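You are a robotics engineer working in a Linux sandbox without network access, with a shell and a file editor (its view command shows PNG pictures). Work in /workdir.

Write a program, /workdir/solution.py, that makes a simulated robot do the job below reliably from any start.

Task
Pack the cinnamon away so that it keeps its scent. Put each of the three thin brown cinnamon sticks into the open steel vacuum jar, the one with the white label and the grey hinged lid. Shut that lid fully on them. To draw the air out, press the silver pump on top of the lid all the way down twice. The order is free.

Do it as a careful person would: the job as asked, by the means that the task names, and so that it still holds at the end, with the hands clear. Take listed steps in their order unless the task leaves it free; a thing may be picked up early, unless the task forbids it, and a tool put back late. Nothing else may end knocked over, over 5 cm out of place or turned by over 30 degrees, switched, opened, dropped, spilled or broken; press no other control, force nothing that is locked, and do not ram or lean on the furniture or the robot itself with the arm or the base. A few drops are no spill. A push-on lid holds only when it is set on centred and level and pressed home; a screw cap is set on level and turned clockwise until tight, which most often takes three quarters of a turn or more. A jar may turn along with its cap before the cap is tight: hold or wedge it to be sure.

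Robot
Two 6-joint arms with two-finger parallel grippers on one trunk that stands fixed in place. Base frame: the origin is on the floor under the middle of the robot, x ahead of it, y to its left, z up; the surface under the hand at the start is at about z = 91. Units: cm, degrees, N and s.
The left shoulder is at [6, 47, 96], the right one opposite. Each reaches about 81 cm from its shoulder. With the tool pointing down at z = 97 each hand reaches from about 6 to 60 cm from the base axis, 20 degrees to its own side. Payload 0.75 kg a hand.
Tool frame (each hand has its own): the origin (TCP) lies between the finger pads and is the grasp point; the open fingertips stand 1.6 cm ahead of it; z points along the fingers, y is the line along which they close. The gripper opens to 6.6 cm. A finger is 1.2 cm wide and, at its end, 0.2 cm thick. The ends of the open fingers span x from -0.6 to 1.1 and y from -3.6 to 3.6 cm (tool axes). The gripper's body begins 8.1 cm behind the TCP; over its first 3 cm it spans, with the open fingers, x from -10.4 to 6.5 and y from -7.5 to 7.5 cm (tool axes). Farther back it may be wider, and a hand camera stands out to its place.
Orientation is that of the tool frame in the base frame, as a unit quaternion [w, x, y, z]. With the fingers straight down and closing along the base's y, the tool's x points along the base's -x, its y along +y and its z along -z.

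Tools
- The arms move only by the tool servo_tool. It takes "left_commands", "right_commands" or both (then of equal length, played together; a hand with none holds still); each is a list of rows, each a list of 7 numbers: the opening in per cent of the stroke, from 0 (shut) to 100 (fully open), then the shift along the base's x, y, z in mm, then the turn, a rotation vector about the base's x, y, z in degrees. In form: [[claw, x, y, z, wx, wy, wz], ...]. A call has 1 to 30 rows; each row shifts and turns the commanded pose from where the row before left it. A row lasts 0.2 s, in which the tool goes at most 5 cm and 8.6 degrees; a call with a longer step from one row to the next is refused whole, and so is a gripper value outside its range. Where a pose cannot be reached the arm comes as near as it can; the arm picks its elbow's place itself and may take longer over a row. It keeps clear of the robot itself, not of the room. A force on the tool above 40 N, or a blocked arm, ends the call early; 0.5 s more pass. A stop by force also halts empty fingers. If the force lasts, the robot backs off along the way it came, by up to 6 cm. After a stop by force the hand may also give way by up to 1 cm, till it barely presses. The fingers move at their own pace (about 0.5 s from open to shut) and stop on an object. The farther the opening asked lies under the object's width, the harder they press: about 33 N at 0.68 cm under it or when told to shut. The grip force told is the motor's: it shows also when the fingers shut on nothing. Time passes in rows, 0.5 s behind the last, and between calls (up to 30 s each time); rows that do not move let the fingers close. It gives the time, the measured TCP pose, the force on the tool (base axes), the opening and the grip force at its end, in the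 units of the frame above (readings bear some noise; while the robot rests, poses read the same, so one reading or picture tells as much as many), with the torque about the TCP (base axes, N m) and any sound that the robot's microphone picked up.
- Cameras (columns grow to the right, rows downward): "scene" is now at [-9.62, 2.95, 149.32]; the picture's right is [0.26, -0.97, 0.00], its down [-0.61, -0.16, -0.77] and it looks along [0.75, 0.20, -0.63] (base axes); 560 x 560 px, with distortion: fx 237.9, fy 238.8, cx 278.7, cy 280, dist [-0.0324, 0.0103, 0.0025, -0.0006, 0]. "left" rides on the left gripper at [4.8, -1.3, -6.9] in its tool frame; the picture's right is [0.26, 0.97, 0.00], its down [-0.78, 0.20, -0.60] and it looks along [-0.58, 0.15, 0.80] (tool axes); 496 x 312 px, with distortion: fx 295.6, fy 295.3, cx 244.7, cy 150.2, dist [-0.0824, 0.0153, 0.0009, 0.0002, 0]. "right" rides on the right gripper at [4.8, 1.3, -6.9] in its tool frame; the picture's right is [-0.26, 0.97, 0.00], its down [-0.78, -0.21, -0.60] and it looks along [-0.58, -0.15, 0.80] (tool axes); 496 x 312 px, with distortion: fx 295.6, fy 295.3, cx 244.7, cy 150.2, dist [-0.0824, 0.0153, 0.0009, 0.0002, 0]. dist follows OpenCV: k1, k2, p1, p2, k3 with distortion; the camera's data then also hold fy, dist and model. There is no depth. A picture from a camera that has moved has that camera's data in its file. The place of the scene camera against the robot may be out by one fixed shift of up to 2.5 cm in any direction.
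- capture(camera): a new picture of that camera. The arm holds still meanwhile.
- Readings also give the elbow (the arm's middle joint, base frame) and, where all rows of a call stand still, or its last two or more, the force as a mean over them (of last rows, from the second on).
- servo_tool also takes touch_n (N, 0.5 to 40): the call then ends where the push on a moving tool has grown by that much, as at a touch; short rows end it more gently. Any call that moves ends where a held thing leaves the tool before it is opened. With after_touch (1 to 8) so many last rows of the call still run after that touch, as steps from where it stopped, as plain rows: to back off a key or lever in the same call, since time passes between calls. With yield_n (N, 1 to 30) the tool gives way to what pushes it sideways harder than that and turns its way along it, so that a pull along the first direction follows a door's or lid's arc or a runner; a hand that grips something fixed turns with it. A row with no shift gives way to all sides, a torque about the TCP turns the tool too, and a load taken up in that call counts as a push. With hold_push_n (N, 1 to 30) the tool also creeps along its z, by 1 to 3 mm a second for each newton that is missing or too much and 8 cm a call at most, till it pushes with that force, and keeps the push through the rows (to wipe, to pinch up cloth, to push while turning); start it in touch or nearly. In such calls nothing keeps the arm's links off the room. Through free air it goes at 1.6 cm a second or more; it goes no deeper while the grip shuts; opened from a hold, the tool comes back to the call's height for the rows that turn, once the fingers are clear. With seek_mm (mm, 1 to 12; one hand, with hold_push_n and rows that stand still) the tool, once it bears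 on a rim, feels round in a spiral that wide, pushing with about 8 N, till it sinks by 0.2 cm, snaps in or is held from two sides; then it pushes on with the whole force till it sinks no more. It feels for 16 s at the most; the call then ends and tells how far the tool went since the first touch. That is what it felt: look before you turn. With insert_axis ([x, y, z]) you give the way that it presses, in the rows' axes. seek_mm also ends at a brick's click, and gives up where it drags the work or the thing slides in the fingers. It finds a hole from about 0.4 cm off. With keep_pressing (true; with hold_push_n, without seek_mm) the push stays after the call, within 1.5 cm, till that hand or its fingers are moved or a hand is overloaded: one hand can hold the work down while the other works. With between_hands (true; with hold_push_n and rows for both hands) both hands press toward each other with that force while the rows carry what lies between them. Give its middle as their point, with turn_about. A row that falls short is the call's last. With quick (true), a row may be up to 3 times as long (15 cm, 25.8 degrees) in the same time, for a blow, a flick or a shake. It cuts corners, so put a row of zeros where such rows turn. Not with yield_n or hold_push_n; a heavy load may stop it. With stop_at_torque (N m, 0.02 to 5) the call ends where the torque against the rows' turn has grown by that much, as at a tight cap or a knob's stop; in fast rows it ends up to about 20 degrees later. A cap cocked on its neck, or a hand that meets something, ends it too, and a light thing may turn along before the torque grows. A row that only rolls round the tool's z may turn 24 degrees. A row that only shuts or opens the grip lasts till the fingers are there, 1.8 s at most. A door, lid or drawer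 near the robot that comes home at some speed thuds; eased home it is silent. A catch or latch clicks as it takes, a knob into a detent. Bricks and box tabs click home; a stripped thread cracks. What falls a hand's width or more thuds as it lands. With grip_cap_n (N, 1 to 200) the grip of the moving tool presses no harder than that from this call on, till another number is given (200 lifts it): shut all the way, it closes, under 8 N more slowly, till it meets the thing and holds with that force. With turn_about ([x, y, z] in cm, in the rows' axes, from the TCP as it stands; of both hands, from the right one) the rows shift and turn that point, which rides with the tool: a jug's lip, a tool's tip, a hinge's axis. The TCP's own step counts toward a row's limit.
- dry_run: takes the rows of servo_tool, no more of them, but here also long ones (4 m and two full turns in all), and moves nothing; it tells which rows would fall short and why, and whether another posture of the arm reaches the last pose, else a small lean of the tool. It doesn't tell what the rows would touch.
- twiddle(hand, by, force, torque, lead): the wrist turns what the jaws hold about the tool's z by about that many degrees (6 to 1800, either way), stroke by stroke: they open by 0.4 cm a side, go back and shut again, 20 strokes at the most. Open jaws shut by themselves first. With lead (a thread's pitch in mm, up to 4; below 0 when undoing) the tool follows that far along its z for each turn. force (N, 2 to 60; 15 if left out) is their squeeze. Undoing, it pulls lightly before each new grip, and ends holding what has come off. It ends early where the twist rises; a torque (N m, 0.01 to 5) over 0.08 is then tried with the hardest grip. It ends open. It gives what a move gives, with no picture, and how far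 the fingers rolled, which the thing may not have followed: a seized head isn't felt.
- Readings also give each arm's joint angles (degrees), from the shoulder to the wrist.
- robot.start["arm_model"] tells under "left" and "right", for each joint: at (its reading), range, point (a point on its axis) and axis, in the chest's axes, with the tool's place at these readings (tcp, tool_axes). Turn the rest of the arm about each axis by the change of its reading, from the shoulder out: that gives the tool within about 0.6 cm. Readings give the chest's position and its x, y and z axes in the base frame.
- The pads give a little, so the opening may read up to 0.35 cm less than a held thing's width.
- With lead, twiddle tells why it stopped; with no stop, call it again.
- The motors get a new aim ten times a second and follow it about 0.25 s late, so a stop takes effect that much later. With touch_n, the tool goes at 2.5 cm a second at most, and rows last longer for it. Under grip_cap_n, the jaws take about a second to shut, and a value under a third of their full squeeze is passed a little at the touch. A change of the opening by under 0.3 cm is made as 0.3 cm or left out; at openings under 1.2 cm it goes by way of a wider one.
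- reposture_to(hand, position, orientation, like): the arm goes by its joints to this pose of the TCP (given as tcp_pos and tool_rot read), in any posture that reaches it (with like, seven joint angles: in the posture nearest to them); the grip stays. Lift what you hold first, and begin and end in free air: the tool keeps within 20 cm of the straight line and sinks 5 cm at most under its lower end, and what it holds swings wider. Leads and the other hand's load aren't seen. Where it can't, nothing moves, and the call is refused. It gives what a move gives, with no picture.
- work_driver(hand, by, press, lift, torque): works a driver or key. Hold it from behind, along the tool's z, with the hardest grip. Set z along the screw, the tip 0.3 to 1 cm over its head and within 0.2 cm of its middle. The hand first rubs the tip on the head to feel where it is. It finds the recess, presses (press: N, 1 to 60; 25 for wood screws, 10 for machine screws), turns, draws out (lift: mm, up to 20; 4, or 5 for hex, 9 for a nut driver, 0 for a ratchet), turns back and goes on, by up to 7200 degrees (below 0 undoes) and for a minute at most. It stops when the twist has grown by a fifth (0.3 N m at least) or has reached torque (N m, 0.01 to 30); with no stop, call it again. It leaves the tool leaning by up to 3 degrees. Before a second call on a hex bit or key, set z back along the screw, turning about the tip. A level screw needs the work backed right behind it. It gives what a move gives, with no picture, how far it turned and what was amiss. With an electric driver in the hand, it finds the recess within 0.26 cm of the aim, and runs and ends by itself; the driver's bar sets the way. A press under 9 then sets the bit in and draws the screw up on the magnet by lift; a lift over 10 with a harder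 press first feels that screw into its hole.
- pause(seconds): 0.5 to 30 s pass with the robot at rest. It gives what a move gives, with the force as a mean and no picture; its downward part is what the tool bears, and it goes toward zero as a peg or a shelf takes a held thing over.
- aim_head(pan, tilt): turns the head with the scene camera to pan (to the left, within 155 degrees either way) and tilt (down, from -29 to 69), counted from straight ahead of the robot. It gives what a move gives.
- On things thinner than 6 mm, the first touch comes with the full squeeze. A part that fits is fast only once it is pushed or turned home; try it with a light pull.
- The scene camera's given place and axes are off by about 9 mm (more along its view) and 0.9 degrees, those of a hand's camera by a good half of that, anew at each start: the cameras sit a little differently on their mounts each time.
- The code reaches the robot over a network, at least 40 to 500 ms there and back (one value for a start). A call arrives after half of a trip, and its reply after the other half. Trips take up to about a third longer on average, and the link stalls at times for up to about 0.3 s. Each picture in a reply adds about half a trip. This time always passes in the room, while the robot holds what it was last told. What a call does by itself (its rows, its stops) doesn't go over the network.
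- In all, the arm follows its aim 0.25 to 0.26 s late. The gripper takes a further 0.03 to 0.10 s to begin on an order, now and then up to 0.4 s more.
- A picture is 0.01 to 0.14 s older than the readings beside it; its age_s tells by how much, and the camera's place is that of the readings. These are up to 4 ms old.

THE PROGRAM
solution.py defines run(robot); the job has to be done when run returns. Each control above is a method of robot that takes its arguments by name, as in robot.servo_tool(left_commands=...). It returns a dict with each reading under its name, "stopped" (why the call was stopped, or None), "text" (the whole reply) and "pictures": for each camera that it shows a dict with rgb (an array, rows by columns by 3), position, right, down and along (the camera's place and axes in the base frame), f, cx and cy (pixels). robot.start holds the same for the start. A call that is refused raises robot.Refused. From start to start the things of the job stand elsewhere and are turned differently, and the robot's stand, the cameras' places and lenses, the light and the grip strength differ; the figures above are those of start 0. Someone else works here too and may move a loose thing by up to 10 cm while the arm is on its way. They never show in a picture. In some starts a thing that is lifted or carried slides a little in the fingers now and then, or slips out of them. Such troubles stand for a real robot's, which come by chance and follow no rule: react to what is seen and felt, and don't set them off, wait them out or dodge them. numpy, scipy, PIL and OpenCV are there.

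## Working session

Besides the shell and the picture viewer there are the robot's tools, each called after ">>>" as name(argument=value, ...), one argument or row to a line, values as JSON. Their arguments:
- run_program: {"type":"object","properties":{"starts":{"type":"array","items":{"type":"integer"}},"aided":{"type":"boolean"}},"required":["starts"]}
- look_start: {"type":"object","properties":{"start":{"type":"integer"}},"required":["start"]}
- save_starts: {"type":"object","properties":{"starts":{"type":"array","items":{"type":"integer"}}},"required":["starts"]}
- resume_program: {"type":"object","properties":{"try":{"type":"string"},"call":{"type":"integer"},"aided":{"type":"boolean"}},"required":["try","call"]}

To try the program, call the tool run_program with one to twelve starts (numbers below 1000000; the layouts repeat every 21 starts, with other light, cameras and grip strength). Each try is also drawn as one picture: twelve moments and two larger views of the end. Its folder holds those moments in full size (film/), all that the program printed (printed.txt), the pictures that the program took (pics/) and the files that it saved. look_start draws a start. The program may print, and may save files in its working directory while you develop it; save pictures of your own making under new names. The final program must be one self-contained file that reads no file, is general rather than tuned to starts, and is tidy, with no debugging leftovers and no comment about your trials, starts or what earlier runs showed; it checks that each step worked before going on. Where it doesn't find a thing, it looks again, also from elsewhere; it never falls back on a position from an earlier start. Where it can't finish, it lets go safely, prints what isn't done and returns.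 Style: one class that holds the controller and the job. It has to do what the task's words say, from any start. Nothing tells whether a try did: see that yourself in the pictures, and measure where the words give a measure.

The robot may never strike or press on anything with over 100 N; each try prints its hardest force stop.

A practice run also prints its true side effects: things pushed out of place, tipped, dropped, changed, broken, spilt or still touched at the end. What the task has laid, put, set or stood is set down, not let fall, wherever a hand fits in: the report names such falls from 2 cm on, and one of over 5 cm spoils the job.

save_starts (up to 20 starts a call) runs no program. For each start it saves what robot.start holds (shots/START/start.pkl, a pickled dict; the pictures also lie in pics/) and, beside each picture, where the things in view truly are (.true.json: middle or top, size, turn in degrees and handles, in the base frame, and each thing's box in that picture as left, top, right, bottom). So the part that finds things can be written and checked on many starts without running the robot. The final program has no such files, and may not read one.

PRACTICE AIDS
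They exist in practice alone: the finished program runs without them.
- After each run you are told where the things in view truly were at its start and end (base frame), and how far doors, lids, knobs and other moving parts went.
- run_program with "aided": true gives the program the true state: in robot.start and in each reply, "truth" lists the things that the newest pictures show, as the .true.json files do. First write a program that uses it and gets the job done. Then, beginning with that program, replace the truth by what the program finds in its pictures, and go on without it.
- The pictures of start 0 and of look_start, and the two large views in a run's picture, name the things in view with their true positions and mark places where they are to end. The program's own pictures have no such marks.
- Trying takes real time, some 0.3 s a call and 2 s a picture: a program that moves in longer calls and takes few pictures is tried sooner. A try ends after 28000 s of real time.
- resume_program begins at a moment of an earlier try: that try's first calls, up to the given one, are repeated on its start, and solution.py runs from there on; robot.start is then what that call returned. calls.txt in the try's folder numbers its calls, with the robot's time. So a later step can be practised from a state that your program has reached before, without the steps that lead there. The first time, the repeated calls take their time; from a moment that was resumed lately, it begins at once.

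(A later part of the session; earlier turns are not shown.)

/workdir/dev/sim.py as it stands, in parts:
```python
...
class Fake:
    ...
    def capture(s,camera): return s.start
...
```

View /workdir/dev/m.png

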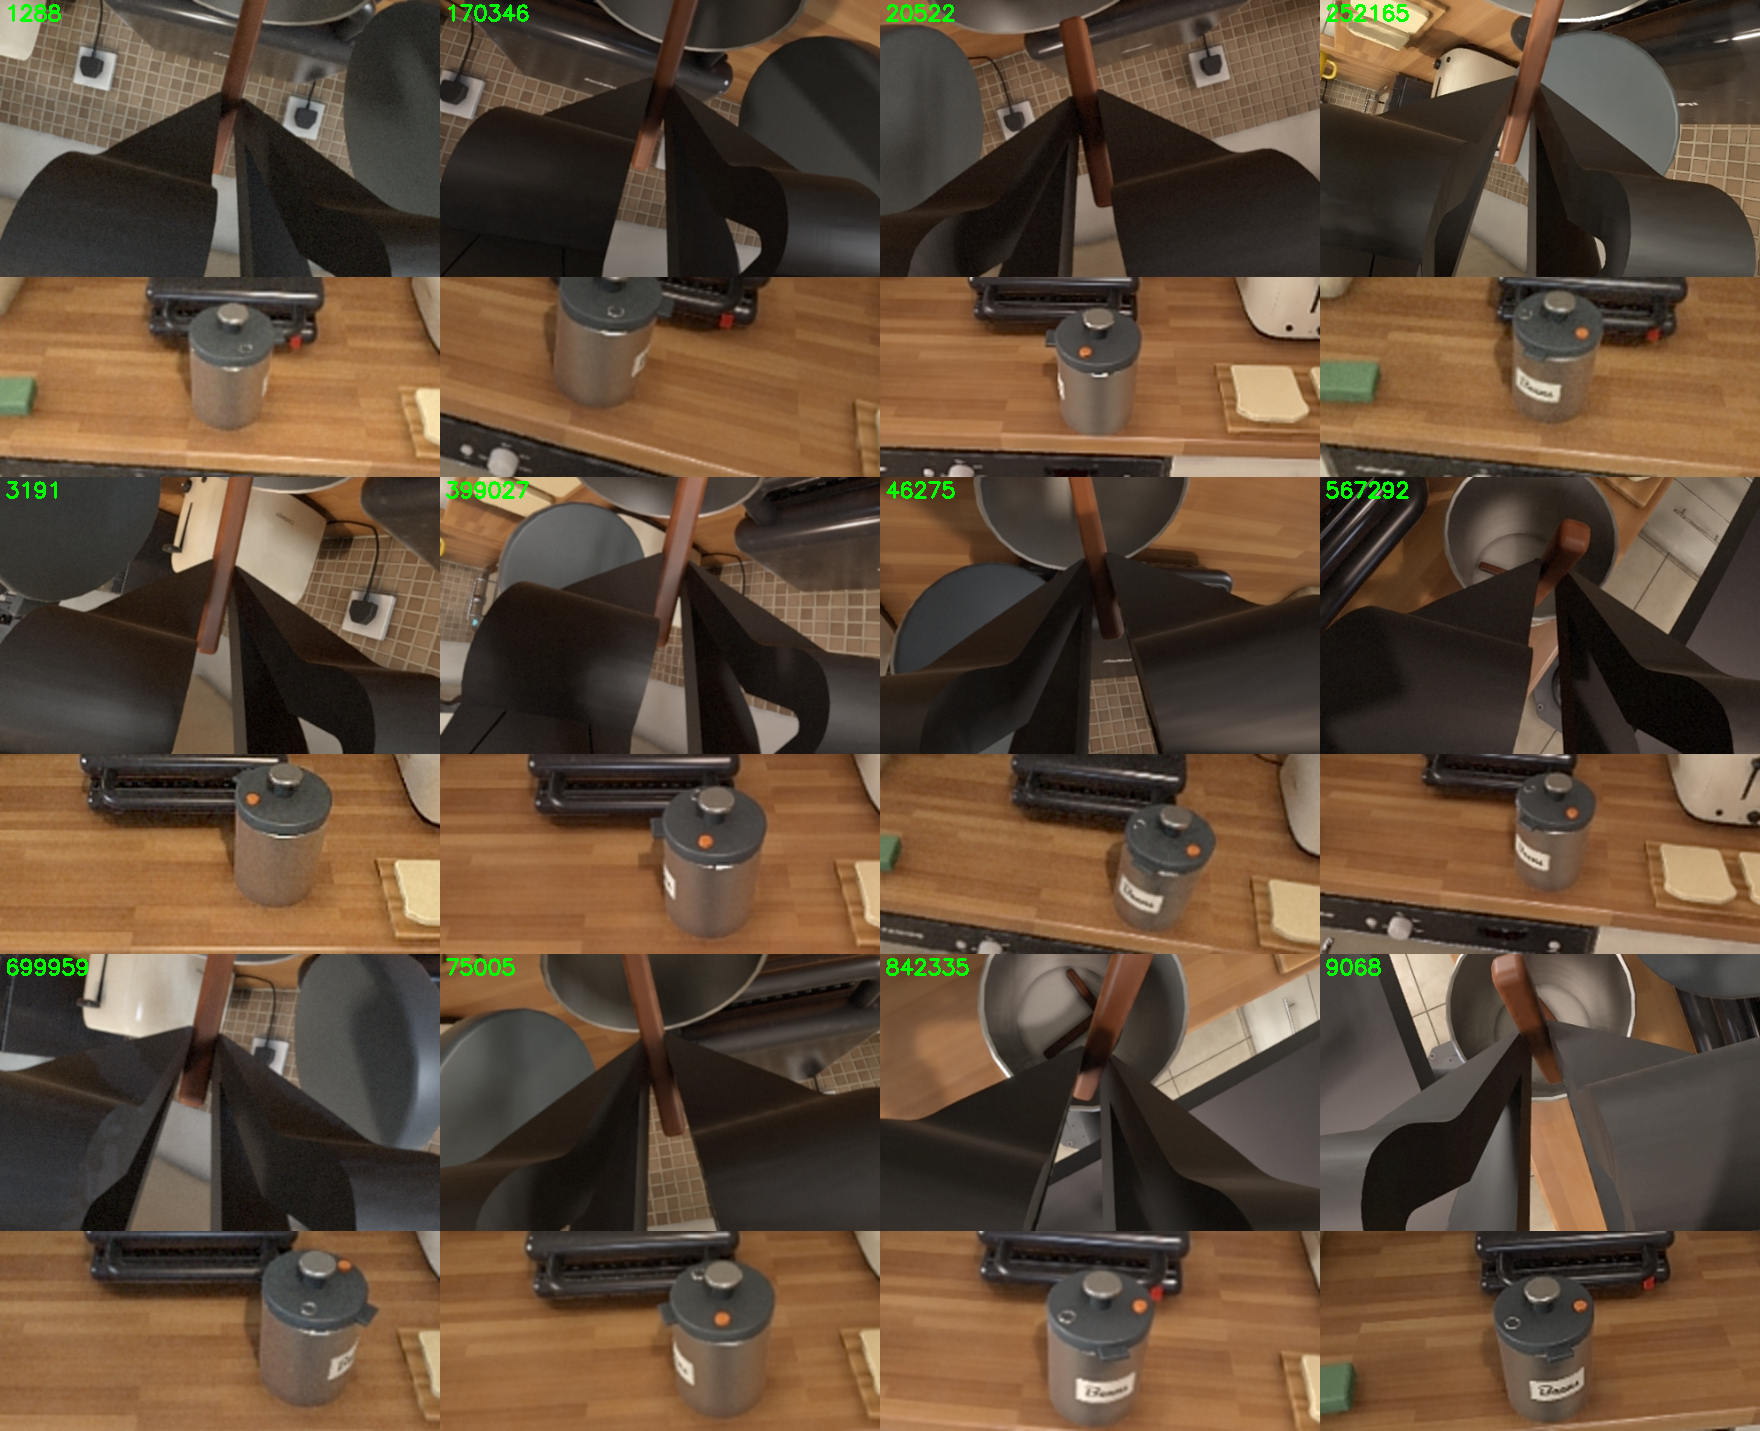

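```bash
cd /workdir; python - <<'EOF'
import glob,json
r='runs/022_start842335'
calls=[l.split() for l in open(r+'/calls.txt') if l[0].isdigit()]
pics=iter([f for f in sorted(glob.glob(r+'/pics/*.png')) if '/000_' not in f])
out=[];t0=0
for c in calls:
    t=float(c[1])
    out.append(f"\n{c[0]}:{next(pics).split('/')[-1][:-4]}" if c[3]=='capture' else f'{t-t0:.1f}'); t0=t
print(' '.join(out).replace('\n','| '))
EOF
```

```text
| 1:001_scene | 2:002_left 4.0 | 4:005_scene 2.0 | 6:007_scene | 7:008_left 4.3 | 9:010_scene | 10:011_left 4.1 | 12:013_scene | 13:014_right 4.1 | 15:017_scene | 16:018_right 4.6 | 18:021_scene | 19:022_right 4.7 | 21:025_scene 5.3 3.0 | 24:029_scene 1.9 | 26:031_scene 1.5 | 28:033_scene | 29:034_right 1.7 1.7 0.9 1.3 1.0 1.1 1.5 4.5 | 38:045_scene | 39:046_right 1.9 2.5 | 42:050_scene 1.5 2.5 4.5 1.1 | 47:056_scene 5.0 5.4 | 50:060_scene 1.7 | 52:062_scene | 53:063_left 1.4 1.1 1.7 0.9 1.2 1.1 1.1 1.1 1.9 4.3 | 64:076_scene 4.2 | 66:078_scene | 67:079_left 1.8 2.1 | 70:082_scene 1.4 2.7 4.2 1.3 | 75:088_scene 9.2 5.7 | 78:092_scene 3.2 | 80:094_scene 2.6 | 82:096_scene 1.6 2.2 1.1 1.3 3.4 1.7 6.8 1.7 1.3 | 92:108_scene 4.5 3.1 | 95:111_scene 2.2 | 97:113_scene 1.9 | 99:115_scene | 100:116_left 1.3 1.3 1.7 0.9 1.3 1.1 1.1 1.0 1.9 8.5 2.7 | 112:130_scene | 113:131_left 1.6 0.9 2.3 | 117:135_scene 1.7 2.7 6.8 1.1 | 122:141_scene | 123:142_scene 5.2 3.2 | 126:145_scene 2.0 | 128:147_scene 1.9 | 130:149_scene 3.0 1.9 1.6 1.5 6.7 1.7 1.5 2.0 4.3 1.2 | 141:161_scene | 142:162_scene 2.4 4.2 | 145:165_scene 2.3 | 147:167_scene 1.8 | 149:169_scene 3.5 1.0 1.3 2.1 | 154:174_scene 3.3 1.1 1.2 2.3 5.2 1.3 | 161:181_scene
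```

```bash
cd /workdir; cat > solution.py <<'EOF'
def run(robot):
    s = robot.start
    for k in s:
        if k.startswith('left') or k in ('t', 'stopped'): print(k, s[k])
    robot.capture(camera='scene'); robot.capture(camera='left')
EOF
grep -n -A14 "> nudge" runs/021_start25/log.txt | head -0; awk '/> nudge/{f=1} f&&/follow left|press|nudge/{print} /> survey/{if(f)exit}' runs/021_start25/log.txt | cut -c1-170
```

```text
  > nudge <left cost 3.1 [ -29.4   37.2 -127.6    5. ]> t=145
      follow left arr(91, 6) -> None tip [41.74 26.03 94.41] err [-0.5   0.55 -0.05] F [1.3, -0.8, 6.4] w 0.0 t 167.6
      follow left arr(21, 6) -> None tip [44.66 17.32 93.28] err [-0.08  0.27 -0.56] F [-8.8, 8.6, 0.1] w 0.0 t 170.3
      follow left arr(14, 6) -> None tip [44.77 10.63 94.89] err [0.28 0.04 0.8 ] F [0.6, -1.4, 6.2] w 0.0 t 173.1
    follow left [ 47.64  13.79 100.92 -21.42  31.28 160.85] -> None tip [44.37 10.45 93.97] err [-0.12 -0.14 -0.12] F [0.4, -2.0, 6.8] w 0.0 t 175.2
    > press left [45.48 10.3  92.17] arr(3, 3) 0.50 0.25 6 t=175
      follow left arr(4, 6) -> None tip [46.23  9.51 91.21] err [-0.1  -0.04  0.21] F [-11.1, 11.6, 4.1] w 0.0 t 177.9
      follow left [[ 46.74  19.97  98.54 -23.06  27.46 162.27]] -> None tip [46.37  9.35 91.17] err [ 0.03 -0.2   0.42] F [-2.6, 0.5, 9.9] w 0.0 t 179.2
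    <press -> True 
    follow left [[ 46.74  19.59  98.22 -22.55  28.09 161.7 ]] -> None tip [46.34  9.5  91.26] err [ 0.01 -0.05  0.08] F [4.1, -5.3, -6.2] w 0.0 t 180.6
    follow left arr(5, 6) -> None tip [43.4  11.96 91.49] err [ 0.09 -0.36  0.42] F [10.8, -12.1, -0.7] w 0.0 t 184.1
    follow left arr(4, 6) -> None tip [41.4  13.24 94.07] err [-0.07 -0.12 -0.03] F [11.1, -11.7, -3.1] w 0.0 t 185.7
```

>>> resume_program(
  try="022_start842335",
  call=88,
  aided=true,
)

```text
start 842335: the program ran to its end; ended at 158 s after 2 calls; force stops 0; side effects: none; picture: runs/023_start842335/film.png
truly, at the start (base frame, cm): cinnamon stick middle [45.0, 13.1, 91.4], turned 139.0 degrees; vacuum jar middle [36.9, 1.0, 97.5], turned -76.0 degrees; cinnamon stick middle [39.1, 24.9, 91.4], turned 92.0 degrees; cinnamon stick middle [33.1, -14.3, 91.4], turned -56.0 degrees; vacuum jar lid middle [45.7, 3.2, 109.6], turned to 110.0 degrees (shut 0.0, open 110.0); bread slice middle [38.3, -43.5, 92.9]; sponge middle [38.0, 40.0, 92.5]; bread board middle [38.5, -37.0, 91.6], turned 90.0 degrees; bread slice middle [38.3, -30.5, 92.9]; toaster browning dial middle [51.2, -43.0, 94.8], turned to 100.0 degrees (shut 0.0, open 250.0); toaster cancel button middle [51.5, -37.0, 94.8], slid to -0.0 (shut 0.0, open 0.2); toaster lever middle [62.1, -40.0, 103.6], slid to -0.0 (shut 0.0, open 7.6); toaster middle [65.2, -40.0, 100.5], turned -90.0 degrees; plate drawer middle [50.3, -46.1, 76.6], slid to 0.0 (shut 0.0, open 39.0)
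truly, at the end (base frame, cm): cinnamon stick middle [42.1, 15.4, 91.4], turned 135.0 degrees; vacuum jar middle [36.9, 1.0, 97.5], turned -76.0 degrees; vacuum jar lid middle [45.7, 3.2, 109.6], turned to 110.0 degrees (shut 0.0, open 110.0); dishwasher program dial middle [31.3, 18.3, 77.7], turned to 0.0 degrees (shut 0.0, open 240.0); dishwasher power button middle [32.2, 24.1, 77.1], slid to -0.0 (shut 0.0, open 0.2); sandwich press switch middle [52.9, -7.0, 93.8], turned to -7.0 degrees (shut -7.0, open 7.0); bread slice middle [38.3, -43.5, 92.9]; sponge middle [38.0, 40.0, 92.5]; sandwich press plate middle [64.3, 4.0, 100.3], turned to -0.0 degrees (shut 0.0, open 100.0); sandwich press middle [66.6, 4.0, 94.4], turned -90.0 degrees; bread board middle [38.5, -37.0, 91.6], turned 90.0 degrees; bread slice middle [38.3, -30.5, 92.9]; toaster browning dial middle [51.2, -43.0, 94.8], turned to 100.0 degrees (shut 0.0, open 250.0); dishwasher start button middle [32.2, -9.4, 77.1], slid to -0.0 (shut 0.0, open 0.2); toaster cancel button middle [51.5, -37.0, 94.8], slid to -0.0 (shut 0.0, open 0.2); toaster lever middle [62.1, -40.0, 103.6], slid to -0.0 (shut 0.0, open 7.6)
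truly, parts that move: vacuum jar lid turns from 0 (shut) to 110 (open) degrees: 110 at the start, 110 to 110 on the way, 110 at the end; toaster browning dial turns from 0 (shut) to 250 (open) degrees: 100 at the start, 100 to 100 on the way, 100 at the end; toaster cancel button slides from 0 (shut) to 2 (open) mm: -0 at the start, -0 to -0 on the way, -0 at the end; toaster lever slides from 0 (shut) to 76 (open) mm: -0 at the start, -0 to -0 on the way, -0 at the end; plate drawer slides from 0 (shut) to 390 (open) mm: 0 at the start, 0 to 0 on the way, 0 at the end; sandwich press plate turns from 0 (shut) to 100 (open) degrees: -0 at the start, -0 to -0 on the way, -0 at the end; sandwich press switch turns from -7 (shut) to 7 (open) degrees: -7 at the start, -7 to -7 on the way, -7 at the end; dishwasher program dial turns from 0 (shut) to 240 (open) degrees: 0 at the start, 0 to 0 on the way, 0 at the end
stopped None
t 157.8
left_tcp_pos [39.6, 13.28, 94.67]
left_tool_rot [-0.094, 0.715, -0.581, 0.376]
left_wrist_force [10.9, -10.7, -4.4]
left_torque [-0.35, 0.02, -0.26]
left_grip_width 0.0
left_grip_force 20.0
left_joint angles [53.2, 6.8, 0.0, 116.4, -54.6, 24.4, -160.6]
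left_elbow [11.7, 39.4, 125.1]
left joints allow a turn about the tool's z of [10.0, -330.0]
```

>>> resume_program(
  try="022_start842335",
  call=90,
  aided=true,
)

```text
start 842335: the program ran to its end; ended at 167 s after 2 calls; force stops 0; side effects: none; picture: runs/024_start842335/film.png
truly, at the start (base frame, cm): cinnamon stick middle [45.0, 13.1, 91.4], turned 139.0 degrees; vacuum jar middle [36.9, 1.0, 97.5], turned -76.0 degrees; cinnamon stick middle [39.1, 24.9, 91.4], turned 92.0 degrees; cinnamon stick middle [33.1, -14.3, 91.4], turned -56.0 degrees; vacuum jar lid middle [45.7, 3.2, 109.6], turned to 110.0 degrees (shut 0.0, open 110.0); bread slice middle [38.3, -43.5, 92.9]; sponge middle [38.0, 40.0, 92.5]; bread board middle [38.5, -37.0, 91.6], turned 90.0 degrees; bread slice middle [38.3, -30.5, 92.9]; toaster browning dial middle [51.2, -43.0, 94.8], turned to 100.0 degrees (shut 0.0, open 250.0); toaster cancel button middle [51.5, -37.0, 94.8], slid to -0.0 (shut 0.0, open 0.2); toaster lever middle [62.1, -40.0, 103.6], slid to -0.0 (shut 0.0, open 7.6); toaster middle [65.2, -40.0, 100.5], turned -90.0 degrees; plate drawer middle [50.3, -46.1, 76.6], slid to 0.0 (shut 0.0, open 39.0)
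truly, at the end (base frame, cm): cinnamon stick middle [42.1, 15.4, 91.4], turned 135.0 degrees; vacuum jar middle [36.9, 1.0, 97.5], turned -76.0 degrees; vacuum jar lid middle [45.7, 3.2, 109.6], turned to 110.0 degrees (shut 0.0, open 110.0); bread slice middle [38.3, -43.5, 92.9]; sponge middle [38.0, 40.0, 92.5]; bread board middle [38.5, -37.0, 91.6], turned 90.0 degrees; bread slice middle [38.3, -30.5, 92.9]; toaster browning dial middle [51.2, -43.0, 94.8], turned to 100.0 degrees (shut 0.0, open 250.0); toaster cancel button middle [51.5, -37.0, 94.8], slid to -0.0 (shut 0.0, open 0.2); toaster lever middle [62.1, -40.0, 103.6], slid to -0.0 (shut 0.0, open 7.6); toaster middle [65.2, -40.0, 100.5], turned -90.0 degrees; plate drawer middle [50.3, -46.1, 76.6], slid to 0.0 (shut 0.0, open 39.0); bread bin lid middle [69.8, 66.0, 104.8], turned to -0.0 degrees (shut 0.0, open 98.0)
truly, parts that move: vacuum jar lid turns from 0 (shut) to 110 (open) degrees: 110 at the start, 110 to 110 on the way, 110 at the end; toaster browning dial turns from 0 (shut) to 250 (open) degrees: 100 at the start, 100 to 100 on the way, 100 at the end; toaster cancel button slides from 0 (shut) to 2 (open) mm: -0 at the start, -0 to -0 on the way, -0 at the end; toaster lever slides from 0 (shut) to 76 (open) mm: -0 at the start, -0 to -0 on the way, -0 at the end; plate drawer slides from 0 (shut) to 390 (open) mm: 0 at the start, 0 to 0 on the way, 0 at the end; dishwasher program dial turns from 0 (shut) to 240 (open) degrees: 0 at the start, 0 to 0 on the way, 0 at the end; dishwasher power button slides from 0 (shut) to 2 (open) mm: -0 at the start, -0 to -0 on the way, -0 at the end; sandwich press switch turns from -7 (shut) to 7 (open) degrees: -7 at the start, -7 to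 -7 on the way, -7 at the end
stopped None
t 166.3
left_tcp_pos [30.57, 48.14, 115.64]
left_tool_rot [0.005, -0.032, 0.999, 0.025]
left_wrist_force [2.7, 0.0, -7.8]
left_torque [0.1, -0.45, -0.01]
left_grip_width 0.0
left_grip_force 20.0
left_joint angles [-0.3, -19.0, 0.0, 90.9, -3.0, 107.5, 2.3]
left_elbow [1.9, 47.0, 126.3]
left joints allow a turn about the tool's z of [170.0, -170.0]
```

```bash
cd /workdir; cp sol_run022.py solution.py; cmp solution.py dev/cur.py && echo same; for r in runs/021_*; do grep -h "follow .* tip" $r/log.txt | python -c "
import sys,re,numpy as np
E=[]
for l in sys.stdin:
    m=re.search(r'tip \[(.*?)\] err \[(.*?)\]',l); t=np.array(m[1].split(),float); e=np.array(m[2].split(),float)
    if t[2]>112 and abs(abs(t[1])-47)<2 and abs(t[0]-30)<2: E.append(round(float(np.linalg.norm(e)),2))
print('home errors',E)"; done
```

```text
same
home errors [0.5, 0.22, 0.2, 0.47, 0.25, 0.36, 0.33]
home errors [0.13, 0.21, 0.85, 0.18, 0.7, 0.69, 0.66, 0.22, 0.3]
home errors [0.3, 0.52, 0.45, 0.36, 0.29, 0.36, 0.34]
home errors [0.28, 0.57, 0.23, 0.39, 0.94, 0.43, 0.46]
home errors [0.24, 0.28, 0.35, 0.3, 0.3, 0.35, 0.38]
home errors [0.7, 0.28, 0.39, 0.34, 0.48, 0.53, 0.57]
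```

```bash
cd /workdir && cmp solution.py sol_run022.py && echo same && python3 -m py_compile solution.py && echo compiles && wc -l solution.py && grep -nE "truth|open\(|pickle|imwrite|np\.save|\.save\(" solution.py; grep -nE "^class |^def " solution.py
```

```text
same
compiles
1416 solution.py
63:def length(v):
67:def unit(v):
72:def grid(*axes):
77:def heading(angle):
83:def turn(axis, angle=1.0):
90:def turn_vector(matrices):
94:def transposed(matrices):
98:def tool_frame(azimuth, tilt, roll):
103:def box_distance(a, a_low, a_high, b, b_low, b_high):
109:def circle(centre, a, b, radius, count):
115:def segment(start, end, count):
121:def joined(curves):
125:def densified(corners, step):
132:def shortfall(value, wanted, least):
138:def cheapest(plans):
142:def told_pose(picture):
148:def sample(image, pixels):
155:class CinnamonPacker:
1415:def run(robot):
```

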